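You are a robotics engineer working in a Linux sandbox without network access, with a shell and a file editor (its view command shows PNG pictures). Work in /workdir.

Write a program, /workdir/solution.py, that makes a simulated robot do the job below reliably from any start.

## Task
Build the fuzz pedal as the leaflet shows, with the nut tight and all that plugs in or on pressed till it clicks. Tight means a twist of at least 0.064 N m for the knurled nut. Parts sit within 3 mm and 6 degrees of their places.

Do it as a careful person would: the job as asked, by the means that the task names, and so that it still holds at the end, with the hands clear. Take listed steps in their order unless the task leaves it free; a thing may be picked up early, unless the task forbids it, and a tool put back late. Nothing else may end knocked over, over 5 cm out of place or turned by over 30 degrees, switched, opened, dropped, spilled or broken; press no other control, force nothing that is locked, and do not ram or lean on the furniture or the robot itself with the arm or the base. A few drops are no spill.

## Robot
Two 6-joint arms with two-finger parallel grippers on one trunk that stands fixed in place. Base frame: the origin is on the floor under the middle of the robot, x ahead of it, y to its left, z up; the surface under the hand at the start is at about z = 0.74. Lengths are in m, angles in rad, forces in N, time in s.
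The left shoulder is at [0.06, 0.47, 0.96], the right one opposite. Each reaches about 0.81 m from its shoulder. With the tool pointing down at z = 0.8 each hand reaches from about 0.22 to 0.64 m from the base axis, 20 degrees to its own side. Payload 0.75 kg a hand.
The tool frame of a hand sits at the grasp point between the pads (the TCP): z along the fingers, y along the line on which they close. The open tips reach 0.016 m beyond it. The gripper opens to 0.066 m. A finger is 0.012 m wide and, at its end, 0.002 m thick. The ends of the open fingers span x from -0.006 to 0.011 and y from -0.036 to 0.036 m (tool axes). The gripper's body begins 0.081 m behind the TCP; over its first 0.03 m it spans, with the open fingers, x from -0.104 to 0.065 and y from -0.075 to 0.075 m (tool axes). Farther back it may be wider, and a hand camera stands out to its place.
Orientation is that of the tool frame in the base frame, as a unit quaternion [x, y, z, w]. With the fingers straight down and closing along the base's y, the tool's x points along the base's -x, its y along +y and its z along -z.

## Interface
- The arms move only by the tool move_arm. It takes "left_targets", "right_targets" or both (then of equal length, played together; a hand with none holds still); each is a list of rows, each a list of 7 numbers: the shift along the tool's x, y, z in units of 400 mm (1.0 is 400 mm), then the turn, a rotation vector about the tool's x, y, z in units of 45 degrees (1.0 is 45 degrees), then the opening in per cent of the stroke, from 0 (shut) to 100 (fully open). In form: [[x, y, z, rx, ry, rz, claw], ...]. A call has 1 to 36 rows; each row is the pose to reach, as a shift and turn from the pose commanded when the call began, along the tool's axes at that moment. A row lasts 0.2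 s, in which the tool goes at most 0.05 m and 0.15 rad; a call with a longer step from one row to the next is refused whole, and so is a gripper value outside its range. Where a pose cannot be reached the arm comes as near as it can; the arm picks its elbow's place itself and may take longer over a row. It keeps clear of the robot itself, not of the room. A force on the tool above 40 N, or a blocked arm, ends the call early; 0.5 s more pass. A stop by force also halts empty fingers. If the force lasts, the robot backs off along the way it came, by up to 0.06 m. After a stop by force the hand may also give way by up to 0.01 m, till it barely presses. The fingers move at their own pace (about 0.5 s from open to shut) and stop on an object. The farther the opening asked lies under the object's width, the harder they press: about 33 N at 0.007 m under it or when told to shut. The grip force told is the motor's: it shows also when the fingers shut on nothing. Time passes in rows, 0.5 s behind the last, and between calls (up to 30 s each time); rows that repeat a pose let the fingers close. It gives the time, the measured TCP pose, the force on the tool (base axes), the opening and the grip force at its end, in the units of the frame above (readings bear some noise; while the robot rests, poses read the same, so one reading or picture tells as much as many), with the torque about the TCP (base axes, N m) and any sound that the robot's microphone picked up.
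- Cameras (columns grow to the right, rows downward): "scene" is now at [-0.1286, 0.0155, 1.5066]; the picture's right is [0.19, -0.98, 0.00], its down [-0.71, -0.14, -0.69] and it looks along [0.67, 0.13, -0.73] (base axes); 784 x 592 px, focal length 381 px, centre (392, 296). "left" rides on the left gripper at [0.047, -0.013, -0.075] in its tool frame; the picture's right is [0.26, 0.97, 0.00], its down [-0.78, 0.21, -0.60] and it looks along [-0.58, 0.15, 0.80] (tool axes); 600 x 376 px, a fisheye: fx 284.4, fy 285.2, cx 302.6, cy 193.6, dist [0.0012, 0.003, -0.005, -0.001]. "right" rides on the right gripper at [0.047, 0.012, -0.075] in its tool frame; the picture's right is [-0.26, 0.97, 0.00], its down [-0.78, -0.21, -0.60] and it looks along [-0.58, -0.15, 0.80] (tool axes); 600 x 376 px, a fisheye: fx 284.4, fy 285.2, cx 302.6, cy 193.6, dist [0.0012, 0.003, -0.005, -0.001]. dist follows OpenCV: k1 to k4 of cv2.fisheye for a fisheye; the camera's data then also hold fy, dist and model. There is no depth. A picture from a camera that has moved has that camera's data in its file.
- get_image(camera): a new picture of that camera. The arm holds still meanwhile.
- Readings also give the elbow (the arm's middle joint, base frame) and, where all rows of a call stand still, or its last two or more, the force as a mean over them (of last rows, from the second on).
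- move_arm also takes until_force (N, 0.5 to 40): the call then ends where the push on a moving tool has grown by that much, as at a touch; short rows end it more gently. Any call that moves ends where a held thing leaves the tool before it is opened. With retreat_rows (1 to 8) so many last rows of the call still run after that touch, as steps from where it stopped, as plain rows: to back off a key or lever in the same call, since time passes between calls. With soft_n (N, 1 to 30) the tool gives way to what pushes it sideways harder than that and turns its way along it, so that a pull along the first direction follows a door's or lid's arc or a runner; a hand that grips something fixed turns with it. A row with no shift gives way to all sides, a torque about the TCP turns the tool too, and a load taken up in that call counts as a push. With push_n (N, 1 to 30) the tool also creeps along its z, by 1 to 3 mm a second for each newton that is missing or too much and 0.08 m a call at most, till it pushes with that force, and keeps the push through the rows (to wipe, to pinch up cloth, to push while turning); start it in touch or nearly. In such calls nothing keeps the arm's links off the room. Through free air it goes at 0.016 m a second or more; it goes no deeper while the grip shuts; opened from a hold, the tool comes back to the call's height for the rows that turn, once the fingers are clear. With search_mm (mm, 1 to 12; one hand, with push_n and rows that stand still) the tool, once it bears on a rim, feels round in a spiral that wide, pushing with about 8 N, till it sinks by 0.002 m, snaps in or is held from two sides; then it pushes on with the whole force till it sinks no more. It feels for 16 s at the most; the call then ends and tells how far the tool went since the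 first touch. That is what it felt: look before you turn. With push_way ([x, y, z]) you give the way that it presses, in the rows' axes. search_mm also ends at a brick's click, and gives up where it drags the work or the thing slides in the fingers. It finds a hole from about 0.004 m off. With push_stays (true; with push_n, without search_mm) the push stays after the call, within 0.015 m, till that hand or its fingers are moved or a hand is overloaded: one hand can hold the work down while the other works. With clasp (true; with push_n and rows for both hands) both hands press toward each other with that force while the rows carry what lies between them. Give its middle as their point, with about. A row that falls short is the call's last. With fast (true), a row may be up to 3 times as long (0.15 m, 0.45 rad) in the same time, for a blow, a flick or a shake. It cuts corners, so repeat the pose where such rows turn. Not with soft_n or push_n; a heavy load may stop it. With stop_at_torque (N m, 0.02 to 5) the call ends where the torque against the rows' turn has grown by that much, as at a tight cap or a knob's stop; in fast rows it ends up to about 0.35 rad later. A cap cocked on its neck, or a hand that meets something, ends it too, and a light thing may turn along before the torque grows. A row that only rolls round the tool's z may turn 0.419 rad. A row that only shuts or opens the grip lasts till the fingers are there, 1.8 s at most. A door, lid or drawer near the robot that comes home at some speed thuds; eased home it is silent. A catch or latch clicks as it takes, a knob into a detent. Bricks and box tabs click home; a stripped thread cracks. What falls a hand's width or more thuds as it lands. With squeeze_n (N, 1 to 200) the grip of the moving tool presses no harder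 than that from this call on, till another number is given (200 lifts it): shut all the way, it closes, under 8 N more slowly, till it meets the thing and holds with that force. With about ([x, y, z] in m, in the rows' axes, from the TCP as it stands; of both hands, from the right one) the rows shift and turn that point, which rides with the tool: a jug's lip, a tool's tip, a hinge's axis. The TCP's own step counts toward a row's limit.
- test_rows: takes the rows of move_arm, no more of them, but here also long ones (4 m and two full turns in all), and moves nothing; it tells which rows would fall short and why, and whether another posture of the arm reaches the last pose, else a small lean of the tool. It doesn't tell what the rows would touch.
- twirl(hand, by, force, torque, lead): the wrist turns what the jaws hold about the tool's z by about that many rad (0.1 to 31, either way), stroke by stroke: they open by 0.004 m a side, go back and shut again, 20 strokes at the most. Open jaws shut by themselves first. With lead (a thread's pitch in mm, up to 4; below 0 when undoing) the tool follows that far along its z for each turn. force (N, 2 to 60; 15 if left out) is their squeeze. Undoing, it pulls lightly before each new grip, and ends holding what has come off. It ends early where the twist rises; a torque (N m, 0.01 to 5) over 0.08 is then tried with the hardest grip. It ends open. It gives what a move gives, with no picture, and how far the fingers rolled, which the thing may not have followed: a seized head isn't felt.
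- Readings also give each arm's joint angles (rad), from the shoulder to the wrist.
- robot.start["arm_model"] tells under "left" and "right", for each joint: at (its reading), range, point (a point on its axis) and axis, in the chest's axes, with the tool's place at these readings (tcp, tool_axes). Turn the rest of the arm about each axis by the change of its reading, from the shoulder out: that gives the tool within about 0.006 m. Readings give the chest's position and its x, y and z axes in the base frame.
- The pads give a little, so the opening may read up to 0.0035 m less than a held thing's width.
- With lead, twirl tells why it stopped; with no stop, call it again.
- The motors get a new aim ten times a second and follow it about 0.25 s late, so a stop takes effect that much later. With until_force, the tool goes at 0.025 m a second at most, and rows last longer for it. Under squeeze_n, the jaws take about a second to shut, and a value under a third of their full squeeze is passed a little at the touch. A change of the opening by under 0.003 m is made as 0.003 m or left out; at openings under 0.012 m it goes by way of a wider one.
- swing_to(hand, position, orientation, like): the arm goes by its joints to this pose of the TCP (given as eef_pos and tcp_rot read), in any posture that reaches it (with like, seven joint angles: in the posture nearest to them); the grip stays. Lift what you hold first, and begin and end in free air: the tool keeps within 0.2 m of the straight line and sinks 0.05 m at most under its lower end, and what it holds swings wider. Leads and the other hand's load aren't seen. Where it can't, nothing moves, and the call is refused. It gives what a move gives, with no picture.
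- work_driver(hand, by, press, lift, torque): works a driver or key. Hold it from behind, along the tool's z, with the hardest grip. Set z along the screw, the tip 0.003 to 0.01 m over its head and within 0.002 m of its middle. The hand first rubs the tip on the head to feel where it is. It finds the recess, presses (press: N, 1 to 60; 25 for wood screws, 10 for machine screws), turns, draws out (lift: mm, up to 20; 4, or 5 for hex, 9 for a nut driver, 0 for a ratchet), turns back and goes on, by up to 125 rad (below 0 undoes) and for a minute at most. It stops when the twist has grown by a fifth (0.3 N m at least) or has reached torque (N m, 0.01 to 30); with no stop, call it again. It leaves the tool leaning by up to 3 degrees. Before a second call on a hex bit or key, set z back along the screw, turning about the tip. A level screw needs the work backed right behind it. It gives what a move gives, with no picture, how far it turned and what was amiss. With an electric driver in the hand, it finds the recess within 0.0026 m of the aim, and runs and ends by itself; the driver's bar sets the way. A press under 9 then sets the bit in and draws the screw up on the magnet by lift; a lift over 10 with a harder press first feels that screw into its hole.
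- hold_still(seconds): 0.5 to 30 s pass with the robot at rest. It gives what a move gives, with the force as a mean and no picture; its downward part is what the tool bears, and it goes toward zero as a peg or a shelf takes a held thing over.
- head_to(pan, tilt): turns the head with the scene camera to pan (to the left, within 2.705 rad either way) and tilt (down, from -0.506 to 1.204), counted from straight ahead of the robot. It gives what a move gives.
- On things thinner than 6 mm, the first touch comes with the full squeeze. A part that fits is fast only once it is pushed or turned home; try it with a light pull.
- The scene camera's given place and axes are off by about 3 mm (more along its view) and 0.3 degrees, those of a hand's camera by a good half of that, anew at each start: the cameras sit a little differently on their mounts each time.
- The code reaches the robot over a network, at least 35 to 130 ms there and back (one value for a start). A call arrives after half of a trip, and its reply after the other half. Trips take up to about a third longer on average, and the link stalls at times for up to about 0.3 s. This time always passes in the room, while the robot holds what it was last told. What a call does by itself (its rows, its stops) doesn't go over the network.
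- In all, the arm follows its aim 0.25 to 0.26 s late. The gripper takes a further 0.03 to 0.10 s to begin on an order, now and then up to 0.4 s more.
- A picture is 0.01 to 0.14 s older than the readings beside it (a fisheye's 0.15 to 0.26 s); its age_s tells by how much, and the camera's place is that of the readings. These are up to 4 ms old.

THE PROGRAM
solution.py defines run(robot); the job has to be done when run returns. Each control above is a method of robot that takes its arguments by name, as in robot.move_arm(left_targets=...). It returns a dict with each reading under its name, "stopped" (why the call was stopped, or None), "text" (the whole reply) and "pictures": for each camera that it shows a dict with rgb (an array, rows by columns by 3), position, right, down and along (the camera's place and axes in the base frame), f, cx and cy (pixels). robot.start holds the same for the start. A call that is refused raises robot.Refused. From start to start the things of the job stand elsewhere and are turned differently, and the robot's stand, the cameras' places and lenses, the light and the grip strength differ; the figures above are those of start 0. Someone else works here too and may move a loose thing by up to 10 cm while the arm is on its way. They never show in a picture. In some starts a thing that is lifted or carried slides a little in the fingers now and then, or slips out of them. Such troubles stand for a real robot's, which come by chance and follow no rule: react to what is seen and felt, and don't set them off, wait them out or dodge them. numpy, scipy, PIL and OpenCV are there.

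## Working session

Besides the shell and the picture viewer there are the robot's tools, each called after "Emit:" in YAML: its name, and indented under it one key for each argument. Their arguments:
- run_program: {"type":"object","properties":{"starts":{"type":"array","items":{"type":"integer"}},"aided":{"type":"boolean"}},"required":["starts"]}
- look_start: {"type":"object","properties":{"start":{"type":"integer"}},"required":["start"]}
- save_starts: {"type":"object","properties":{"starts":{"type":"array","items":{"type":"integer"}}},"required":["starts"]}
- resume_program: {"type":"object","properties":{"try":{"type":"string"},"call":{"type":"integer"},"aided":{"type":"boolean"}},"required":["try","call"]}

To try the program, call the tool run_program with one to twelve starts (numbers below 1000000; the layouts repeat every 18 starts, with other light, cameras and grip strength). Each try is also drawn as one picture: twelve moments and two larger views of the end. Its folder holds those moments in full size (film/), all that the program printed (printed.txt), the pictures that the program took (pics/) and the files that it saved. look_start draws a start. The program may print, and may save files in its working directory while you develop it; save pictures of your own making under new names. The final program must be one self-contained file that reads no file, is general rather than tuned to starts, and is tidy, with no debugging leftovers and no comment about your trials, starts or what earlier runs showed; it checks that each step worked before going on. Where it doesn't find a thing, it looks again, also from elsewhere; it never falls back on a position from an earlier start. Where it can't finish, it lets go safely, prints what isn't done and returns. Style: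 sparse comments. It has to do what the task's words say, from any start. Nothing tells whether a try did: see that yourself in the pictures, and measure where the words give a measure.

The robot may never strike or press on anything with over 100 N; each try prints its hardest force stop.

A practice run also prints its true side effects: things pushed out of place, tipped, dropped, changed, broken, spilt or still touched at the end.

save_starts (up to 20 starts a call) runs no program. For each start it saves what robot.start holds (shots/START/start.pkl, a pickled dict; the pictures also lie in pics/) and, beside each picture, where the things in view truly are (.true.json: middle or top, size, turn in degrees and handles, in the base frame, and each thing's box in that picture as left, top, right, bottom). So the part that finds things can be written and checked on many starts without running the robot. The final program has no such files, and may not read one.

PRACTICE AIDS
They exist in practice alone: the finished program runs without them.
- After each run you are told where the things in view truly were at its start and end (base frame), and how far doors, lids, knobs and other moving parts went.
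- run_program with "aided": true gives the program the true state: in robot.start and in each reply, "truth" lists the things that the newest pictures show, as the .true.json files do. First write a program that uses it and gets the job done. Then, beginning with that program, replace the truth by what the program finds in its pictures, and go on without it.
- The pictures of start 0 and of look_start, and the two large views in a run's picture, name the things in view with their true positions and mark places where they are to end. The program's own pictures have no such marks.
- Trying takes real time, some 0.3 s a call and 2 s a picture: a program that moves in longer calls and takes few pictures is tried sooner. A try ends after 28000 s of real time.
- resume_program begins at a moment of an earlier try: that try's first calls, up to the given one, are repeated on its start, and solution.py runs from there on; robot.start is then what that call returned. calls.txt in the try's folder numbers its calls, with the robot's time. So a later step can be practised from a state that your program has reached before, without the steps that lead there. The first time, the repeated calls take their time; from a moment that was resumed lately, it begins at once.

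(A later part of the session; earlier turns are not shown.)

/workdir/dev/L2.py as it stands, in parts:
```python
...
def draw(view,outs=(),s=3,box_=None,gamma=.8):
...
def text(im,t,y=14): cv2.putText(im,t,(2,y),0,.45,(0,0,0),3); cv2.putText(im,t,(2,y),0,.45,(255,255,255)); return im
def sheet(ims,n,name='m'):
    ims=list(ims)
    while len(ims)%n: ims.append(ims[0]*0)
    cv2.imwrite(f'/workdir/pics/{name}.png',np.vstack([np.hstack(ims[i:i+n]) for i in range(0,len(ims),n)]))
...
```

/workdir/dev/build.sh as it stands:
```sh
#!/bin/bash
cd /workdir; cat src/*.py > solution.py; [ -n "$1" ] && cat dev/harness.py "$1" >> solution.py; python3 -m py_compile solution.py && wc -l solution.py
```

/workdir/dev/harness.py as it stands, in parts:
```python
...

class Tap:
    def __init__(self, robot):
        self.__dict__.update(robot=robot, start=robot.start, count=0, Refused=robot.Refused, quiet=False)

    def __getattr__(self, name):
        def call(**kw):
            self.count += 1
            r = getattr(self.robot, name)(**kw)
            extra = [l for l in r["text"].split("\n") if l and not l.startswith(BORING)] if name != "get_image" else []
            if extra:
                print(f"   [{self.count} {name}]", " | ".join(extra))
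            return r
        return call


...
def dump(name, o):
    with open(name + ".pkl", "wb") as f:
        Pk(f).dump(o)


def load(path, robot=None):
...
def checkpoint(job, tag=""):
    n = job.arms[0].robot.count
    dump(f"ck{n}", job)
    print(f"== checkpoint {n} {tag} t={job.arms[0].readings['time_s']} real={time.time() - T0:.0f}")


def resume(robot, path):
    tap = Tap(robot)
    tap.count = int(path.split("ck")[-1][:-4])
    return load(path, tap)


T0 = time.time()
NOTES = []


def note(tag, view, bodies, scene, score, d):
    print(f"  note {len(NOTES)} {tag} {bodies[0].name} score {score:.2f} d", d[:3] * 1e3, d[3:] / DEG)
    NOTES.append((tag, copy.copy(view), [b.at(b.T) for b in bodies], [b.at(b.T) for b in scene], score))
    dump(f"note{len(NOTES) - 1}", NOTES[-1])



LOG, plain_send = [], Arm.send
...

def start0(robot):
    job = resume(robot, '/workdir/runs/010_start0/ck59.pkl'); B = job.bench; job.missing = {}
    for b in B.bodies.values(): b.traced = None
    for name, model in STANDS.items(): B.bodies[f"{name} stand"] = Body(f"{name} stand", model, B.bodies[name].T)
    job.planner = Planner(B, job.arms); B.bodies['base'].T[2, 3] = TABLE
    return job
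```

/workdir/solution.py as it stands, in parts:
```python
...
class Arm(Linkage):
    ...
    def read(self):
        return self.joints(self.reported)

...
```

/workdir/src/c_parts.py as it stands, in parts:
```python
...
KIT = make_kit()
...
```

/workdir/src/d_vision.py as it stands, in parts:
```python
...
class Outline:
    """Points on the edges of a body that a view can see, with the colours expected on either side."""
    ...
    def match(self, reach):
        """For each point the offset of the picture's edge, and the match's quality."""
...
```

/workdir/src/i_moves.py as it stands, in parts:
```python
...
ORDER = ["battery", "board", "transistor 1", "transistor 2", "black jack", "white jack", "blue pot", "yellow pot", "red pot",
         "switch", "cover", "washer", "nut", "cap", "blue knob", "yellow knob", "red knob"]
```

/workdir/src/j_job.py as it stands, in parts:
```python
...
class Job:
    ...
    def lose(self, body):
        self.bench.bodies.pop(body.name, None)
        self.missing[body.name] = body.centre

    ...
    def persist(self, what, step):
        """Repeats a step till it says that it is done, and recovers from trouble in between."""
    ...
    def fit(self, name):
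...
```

View /workdir/runs/033_start14/film.png

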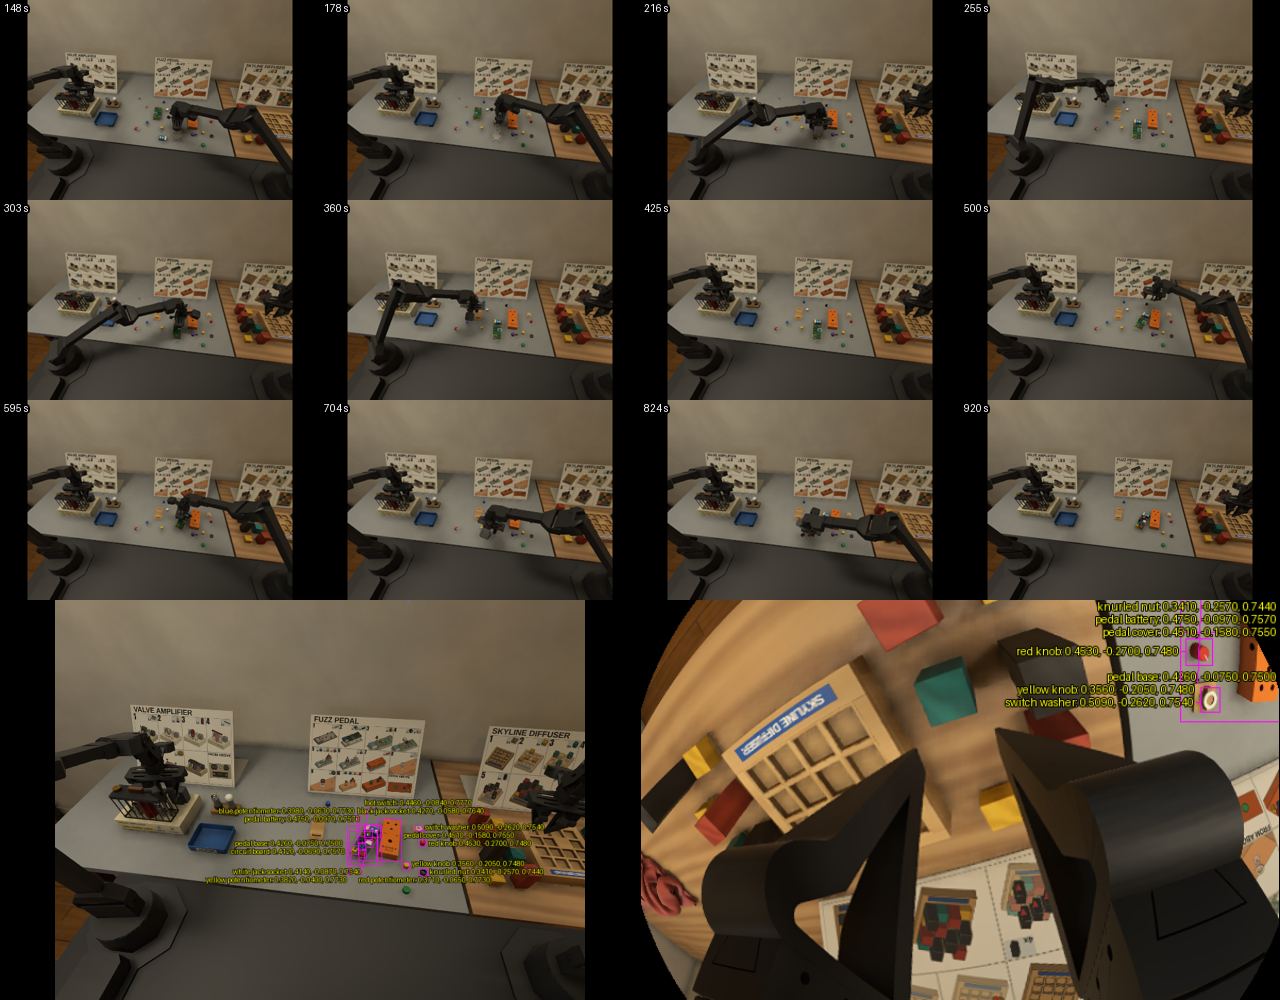

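```bash
cd /workdir && export OMP_NUM_THREADS=1 && cat > /tmp/a.py <<'E'
exec(open('/workdir/dev/L2.py').read()); exec(open('/workdir/dev/harness.py').read())
s=pickle.load(open('shots/0/start.pkl','rb'))
print([j['range'] for j in s['arm_model']['right']['joints']] if 'joints' in s['arm_model']['right'] else s['arm_model']['right'])
t=json.load(open(glob.glob('shots/0/pics/*scene*.true.json')[0])); print(str(t)[:900])
j=load('/workdir/runs/024_start14/ck59.pkl'); print({k:(len(b.model.prisms),round(b.T[2,3],4)) for k,b in j.bench.bodies.items()})
E
python3 /tmp/a.py; grep -n "def adopt" -A10 runs/024_start14/solution.py; grep -n "def survey" -A30 runs/024_start14/solution.py | tail -14
```

```text
{'at': [0.9259, 0.38816, 0.0, 1.12137, 0.00157, 1.65562, 0.92014], 'range': [[-3.05433, 3.05433], [-1.81514, 1.22173], [0.0, 0.0], [0.03491, 3.10669], [-3.05433, 3.05433], [-1.8326, 2.19911], [-3.05433, 3.05433]], 'point': [[0.06, -0.47, -0.0481], [0.06, -0.47, 0.0], [0.06, -0.47, 0.0], [0.1614, -0.3352, 0.2551], [0.2814, -0.1757, 0.2674], [0.3414, -0.0959, 0.2735], [0.3398, -0.0978, 0.1688]], 'axis': [[0.0, 0.0, 1.0], [-0.7992, 0.6011, 0.0], [0.0, 0.0, 0.0], [-0.7992, 0.6011, 0.0], [0.6, 0.7977, 0.0613], [-0.7992, 0.601, 0.0015], [-0.0153, -0.0178, -0.9997]], 'slides': [False, False, False, False, False, False, False], 'tcp': [0.3384, -0.0995, 0.0739], 'tool_axes': [[-0.9999, -0.005, 0.0146], [-0.0052, 0.9998, -0.0177], [-0.0145, -0.0178, -0.9997]]}
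{'time_s': 0.0, 'things': [{'name': 'pedal base', 'centre': [0.441, 0.007, 0.75], 'size': [0.06, 0.146, 0.02], 'yaw': -79.0, 'tilt': 0, 'foot_top_z': [0.74, 0.76], 'box': [428, 322, 458, 372]}, {'name': 'pedal cover', 'centre': [0.431, -0.1, 0.755], 'size': [0.06, 0.146, 0.03], 'yaw': -86.0, 'tilt': 0, 'foot_top_z': [0.74, 0.77], 'box': [473, 324, 503, 385]}, {'name': 'switch washer', 'centre': [0.564, -0.158, 0.754], 'size': [0.022, 0.021, 0.002], 'yaw': -86.0, 'tilt': 0, 'foot_top_z': [0.753, 0.755], 'box': [506, 312, 515, 319]}, {'name': 'circuit board', 'centre': [0.467, 0.1, 0.756], 'size': [0.052, 0.105, 0.006], 'yaw': -98.0, 'tilt': 0, 'foot_top_z': [0.753, 0.759], 'box': [390, 312, 422, 348]}, {'name': 'pedal battery', 'centre': [0.597, 0.282, 0.748], 'size': [0.048, 0.026, 0.017], 'yaw': -66.0, 'tilt': 0, 'foot_top_z': [0.74, 0.757], 'box': [344, 279, 359, 291]}, {'name': 'trans
{'base': (19, np.float64(0.7388)), 'battery': (4, np.float64(0.7395)), 'board': (35, np.float64(0.7519)), 'switch': (4, np.float64(0.7501)), 'cover': (5, np.float64(0.7392)), 'washer': (2, np.float64(0.7525)), 'nut': (2, np.float64(0.7401)), 'cap': (1, np.float64(0.7391)), 'transistor 1': (2, np.float64(0.7444)), 'transistor 2': (2, np.float64(0.7443)), 'white jack': (2, np.float64(0.7389)), 'black jack': (2, np.float64(0.7389)), 'blue pot': (3, np.float64(0.7468)), 'blue knob': (1, np.float64(0.7376)), 'yellow pot': (3, np.float64(0.747)), 'yellow knob': (1, np.float64(0.7394)), 'red pot': (3, np.float64(0.7471)), 'red knob': (1, np.float64(0.739)), 'washer stand': (2, np.float64(0.7525))}
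1198:    def adopt(self, body, views):
1199-        """Notes a part that these views show, and its stand if it lies on one."""
1200-        name, scene = body.name, [other for other in self.others() if not other.name.startswith(body.name)]
1201-        if name.split()[-1] in MARKS and body.T[2, 2] > 0.9:
1202-            orient(best_views(views, body.centre, scene, 5, views), body, scene)
1203-        if name in STANDS and body.model is ON_STAND[name].model:
1204-            self.bodies[f"{name} stand"], body.model = Body(f"{name} stand", STANDS[name], body.T), KIT[name].model
1205-        self.bodies[name] = body
1206-
1207-    @contextmanager
1208-    def supposing(self, bodies):
1571-            score, body = found.get(name, (0, None))
1572-            if score > 0.45:
1573-                self.bench.bodies[name] = body
1574-            else:
1575-                self.missing[name] = body.centre if body else np.array([0.42, 0, TABLE])
1576-        for body in self.bench.others():
1577-            self.bench.adopt(body, views)
1578-        self.bench.mark_out()
1579-
1580-    def peer(self, place, earlier=()):
1581-        """A close view of a place, or None if no hand gets there."""
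1582-        arm, T = self.planner.viewpoint(place, earlier, self.active)
1583-        if arm:
1584-            self.use(arm)
```

```bash
cd /workdir && python3 - <<'E'
import re
h=open('dev/harness.py').read()
h=h.replace('''class Tap:
''','''say = print
if not os.getcwd().rstrip("/").endswith("workdir"):
    LOGFILE = open("log.txt", "w", buffering=1)

    def print(*a):
        say(*a, file=LOGFILE)


class Tap:
''')
h=h.replace('''            extra = [l''','''            if name == "get_image": TRUTH[:] = r.get("truth", [])
            extra = [l''')
h=h.replace('''NOTES = []
''','''NOTES, TRUTH = [], []
''')
h=h.replace('''    dump(f"note{len(NOTES) - 1}", NOTES[-1])
''','''    dump(f"note{len(NOTES) - 1}", NOTES[-1])
    if TRUTH: pickle.dump(TRUTH, open(f"truth{len(NOTES) - 1}.pkl", "wb"))
    NOTES[-1] = None
''')
h=h[:h.index('def start0')]
open('dev/harness.py','w').write(h)
E
cat > dev/x9.py <<'E'
def run(robot):
    job=resume(robot,'/workdir/runs/033_start14/ck559.pkl'); job.planner.parts.update({k:v for k,v in KIT.items() if k!='base'})
    job.lose(job.bench.bodies['cover'])
    try:
        for name in ORDER[ORDER.index('cover'):]:
            print('=====',name)
            job.persist(f"fitting the {name}", lambda: job.fit(name))
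            checkpoint(job,name)
    except Stuck as e:
        say("STUCK", e)
        checkpoint(job,'stuck')
E
dev/build.sh dev/x9.py; sed -n 555,562p runs/033_start14/calls.txt | cut -c1-150; head -3 runs/033_start14/calls.txt | cut -c1-150
```

```text
1938 solution.py
555 902.4 s move_arm
556 904.0 s move_arm
557 904.0 s get_image
558 905.2 s move_arm
559 906.4 s move_arm
560 919.5 s move_arm
1 1.0 s move_arm
2 1.7 s swing_to
3 5.7 s move_arm
```

Emit:
resume_program:
  try: "033_start14"
  call: 559
  aided: true

```text
start 14: the program ran to its end; ended at 1478 s after 232 calls; force stops 0; side effects: none; picture: runs/034_start14/film.png
truly, at the start (base frame, m): pedal base middle [0.448, -0.029, 0.75], turned -95.0 degrees; pedal cover middle [0.45, -0.141, 0.755], turned -92.0 degrees; switch washer middle [0.509, -0.262, 0.754], turned -95.0 degrees; circuit board middle [0.476, 0.102, 0.756], turned -90.0 degrees; pedal battery middle [0.286, 0.044, 0.748], turned -92.0 degrees; transistor middle [0.531, 0.194, 0.745], turned 131.0 degrees; transistor middle [0.61, 0.267, 0.745], turned 57.0 degrees; white jack socket middle [0.515, 0.037, 0.747], turned -37.0 degrees; black jack socket middle [0.577, -0.106, 0.747], turned -117.0 degrees; red potentiometer middle [0.33, 0.216, 0.748], turned -110.0 degrees; yellow potentiometer middle [0.349, 0.061, 0.748], turned 174.0 degrees; blue potentiometer middle [0.38, 0.16, 0.748], turned -167.0 degrees; foot switch middle [0.337, -0.152, 0.748], turned -78.0 degrees; knurled nut middle [0.341, -0.257, 0.744], turned 126.0 degrees; red knob middle [0.453, -0.27, 0.748], turned -64.0 degrees; yellow knob middle [0.356, -0.205, 0.748], turned -82.0 degrees
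truly, at the end (base frame, m): pedal base middle [0.483, -0.084, 0.75], turned 52.0 degrees; pedal cover middle [0.463, -0.218, 0.755], turned -90.0 degrees; switch washer middle [0.51, -0.266, 0.754], turned -86.0 degrees; circuit board middle [0.471, -0.075, 0.757], turned 52.0 degrees; pedal battery middle [0.527, -0.118, 0.757], turned 52.0 degrees; transistor middle [0.49, -0.113, 0.763], turned 143.0 degrees; white jack socket middle [0.469, -0.093, 0.764], turned 53.0 degrees; black jack socket middle [0.489, -0.068, 0.764], turned 53.0 degrees; red potentiometer middle [0.433, -0.062, 0.773], turned -128.0 degrees; yellow potentiometer middle [0.449, -0.041, 0.773], turned -127.0 degrees; blue potentiometer middle [0.469, -0.073, 0.77], turned 52.0 degrees; foot switch middle [0.457, -0.12, 0.748], turned 161.0 degrees; knurled nut middle [0.341, -0.257, 0.744], turned 126.0 degrees; red knob middle [0.453, -0.27, 0.748], turned -64.0 degrees; yellow knob middle [0.356, -0.205, 0.748], turned -82.0 degrees; blue knob middle [0.594, 0.069, 0.748], turned 138.0 degrees
STUCK fitting the cover keeps failing
```

```bash
cd /workdir && grep -v "note .* search" runs/034_start14/log.txt | cut -c1-200 | head -70
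```

```text
===== cover
  note 2 locate cover score 0.75 d [ 0.17  0.11 -0.24] [ 0.07  0.27 -0.04]
take cover miss [-0.16  0.98  0.86]
gap 0.0594 0.06 33.2 miss [-0.08  1.04  0.85]
  note 3 inspect 1 cover score 0.73 d [0.2  0.05 0.18] [-0.22 -0.17 -0.02]
  note 4 sight cover score 0.61 d [0.2  0.02 0.02] [-0.17 -0.16 -0.03]
     pedal 0.0 [ 0.    0.    0.32 -0.44 -0.33 -0.  ] load on pedal [ 0.69  0.89 37.58  0.72 -0.02 -0.19]
fitting the cover: the pedal is not where it was
   [574 move_arm] heard: pop
  note 5 inspect 1 cover score 0.45 d [-2.46  1.12  0.56] [-2.14 -3.06 -2.22]
put [-1.92  0.38 -0.19] [-4.9 -4.1  3. ]
let go 0.0661 0.1
  note 8 locate cover score 0.76 d [-1.62  0.21  0.26] [ 0.05  0.25 -1.94]
take cover miss [1.05 1.25 1.13]
gap 0.0594 0.06 33.5 miss [0.58 1.33 1.45]
  note 9 inspect 1 cover score 0.75 d [-0.39  0.01  0.1 ] [-0.2  -0.05 -0.11]
  note 10 sight cover score 0.59 d [-0.18 -0.06  0.18] [-0.03 -0.1  -0.  ]
     pedal 0.0 [ 0.    0.    0.31 -0.02 -0.65  0.  ] load on pedal [-2.38  1.97 33.95  0.83  0.79 -0.02]
fitting the cover: the pedal is not where it was
   [593 move_arm] heard: pop
  note 11 inspect 1 cover score 0.76 d [-1.84  0.07 -0.68] [-0.01 -6.31 -0.11]
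put [ -4.95  -2.58 -12.7 ] [-7.3 -5.8 18.2]
let go 0.0661 0.0
  note 14 locate cover score 0.32 d [-2.61 -5.39  0.12] [-0.    0.48 -1.57]
take cover miss [  0.02  -0.36 -14.19]
gap 0.0 0.06 23.7 miss [ -7.61  -7.23 -16.04]
fitting the cover: the cover is not in the fingers
  note 17 locate cover score 0.72 d [-0.24 -0.23 -0.96] [ 0.09 -0.17  0.19]
take cover miss [-0.67  0.56  0.15]
gap 0.0594 0.06 33.1 miss [-0.84  0.38  0.38]
  note 18 inspect 1 cover score 0.74 d [-0.51 -0.18 -0.25] [ 0.37  0.17 -0.02]
  note 19 sight cover score 0.60 d [ 0.   -0.09  0.05] [ 0.12 -0.15  0.03]
     pedal 0.0 [ 0.    0.    0.44 -0.09 -0.44  0.  ] load on pedal [-2.87  0.93 35.65  0.82  0.44 -0.22]
fitting the cover: the pedal is not where it was
  note 20 inspect 1 cover score 0.75 d [-0.13  0.04 -0.02] [-0.05  0.12 -0.02]
put [-0.88  0.99 -0.27] [-2.6 -1.   6. ]
let go 0.0661 0.1
  note 22 locate cover score 0.74 d [ 0.04 -0.38  0.34] [0.04 0.18 0.03]
take cover miss [-1.7  -0.48 -0.63]
gap 0.0594 0.06 33.0 miss [-1.7  -0.48 -0.53]
  note 23 inspect 1 cover score 0.74 d [-0.02 -0.14 -0.04] [0.09 0.13 0.06]
  note 24 sight cover score 0.59 d [ 0.   -0.09 -0.01] [ 0.21 -0.12  0.08]
     pedal 0.0 [ 0.    0.    0.76 -0.32 -0.8   0.  ] load on pedal [-0.71  2.26 34.9   1.06  0.11  0.14]
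fitting the cover: the pedal is not where it was
  note 25 inspect 1 cover score 0.74 d [-0.09  0.06 -0.  ] [-0.14  0.08 -0.07]
put [-0.52  1.38 -0.26] [1.9 0.  7.4]
let go 0.0661 0.1
  note 27 locate cover score 0.77 d [ 0.29 -0.38  0.22] [ 0.05  0.14 -0.06]
take cover miss [1.62 0.43 0.74]
gap 0.0594 0.06 32.8 miss [1.12 0.34 0.98]
  note 28 inspect 1 cover score 0.74 d [ 0.03 -0.11 -0.01] [ 0.12 -0.16  0.07]
  note 29 sight cover score 0.54 d [ 0.33  0.01 -0.06] [-0.13 -0.23 -0.01]
     pedal 0.0 [ 0.    0.    0.78 -0.25 -0.82  0.  ] load on pedal [-0.25  0.88 34.5   1.25  0.72  0.14]
fitting the cover: the pedal is not where it was
  note 30 inspect 1 cover score 0.74 d [-0.48  0.    0.12] [ 0.04  0.19 -0.01]
put [-0.29  0.9  -0.23] [ 0.5 -0.2  6.2]
let go 0.0661 0.0
  note 34 locate cover score 0.74 d [ 0.02 -0.42  0.14] [0.03 0.11 0.03]
take cover miss [-2.03  0.4  -0.88]
gap 0.0594 0.06 33.6 miss [-2.48  0.05 -0.74]
  note 35 inspect 1 cover score 0.74 d [-0.08 -0.03 -0.25] [-0.12  0.52 -0.16]
  note 36 sight cover score 0.58 d [-0.11 -0.12  0.11] [ 0.23 -0.15  0.04]
     pedal 0.0 [ 0.    0.    0.93 -0.28 -0.7   0.  ] load on pedal [ 0.38  1.9  35.16  1.1   0.18 -0.16]
fitting the cover: the pedal is not where it was
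  note 37 inspect 1 cover score 0.74 d [-0.01  0.09 -0.08] [-0.17  0.09 -0.05]
put [-1.28  0.34 -0.47] [-3.9 -3.1  2.3]
let go 0.0661 0.1
  note 41 locate cover score 0.74 d [ 0.01 -0.38  0.24] [-0.02  0.21 -0.03]
take cover miss [-0.52 -1.35  0.88]
gap 0.0594 0.06 33.4 miss [-0.92 -1.26  0.98]
```

```bash
cd /workdir && export OMP_NUM_THREADS=1 && cat > dev/full.py <<'E'
exec(open('/workdir/dev/L2.py').read()); exec(open('/workdir/dev/harness.py').read())
run=glob.glob(f'/workdir/runs/{sys.argv[1]}*')[0]; ims=[]
for k in sys.argv[2:]:
    tag,view,bodies,scene,score=load(f'{run}/note{k.rstrip("p")}.pkl')
    O=[] if k.endswith('p') else [Outline(view,b,scene+bodies) for b in bodies]
    for o in O:
        if len(o.uv): o.match(1.5)
    ims.append(text(draw(view,O,2 if len(sys.argv)==3 else 1.15),f'{k} {tag} {bodies[0].name} {score:.2f}'))
sheet(ims,min(2,len(ims)))
E
sed -i 's|^if not os.getcwd().rstrip("/").endswith("workdir"):|if "draw" not in globals():|' dev/harness.py; python3 dev/full.py 034 2 3 4 4p
```

```text
(no output)
```

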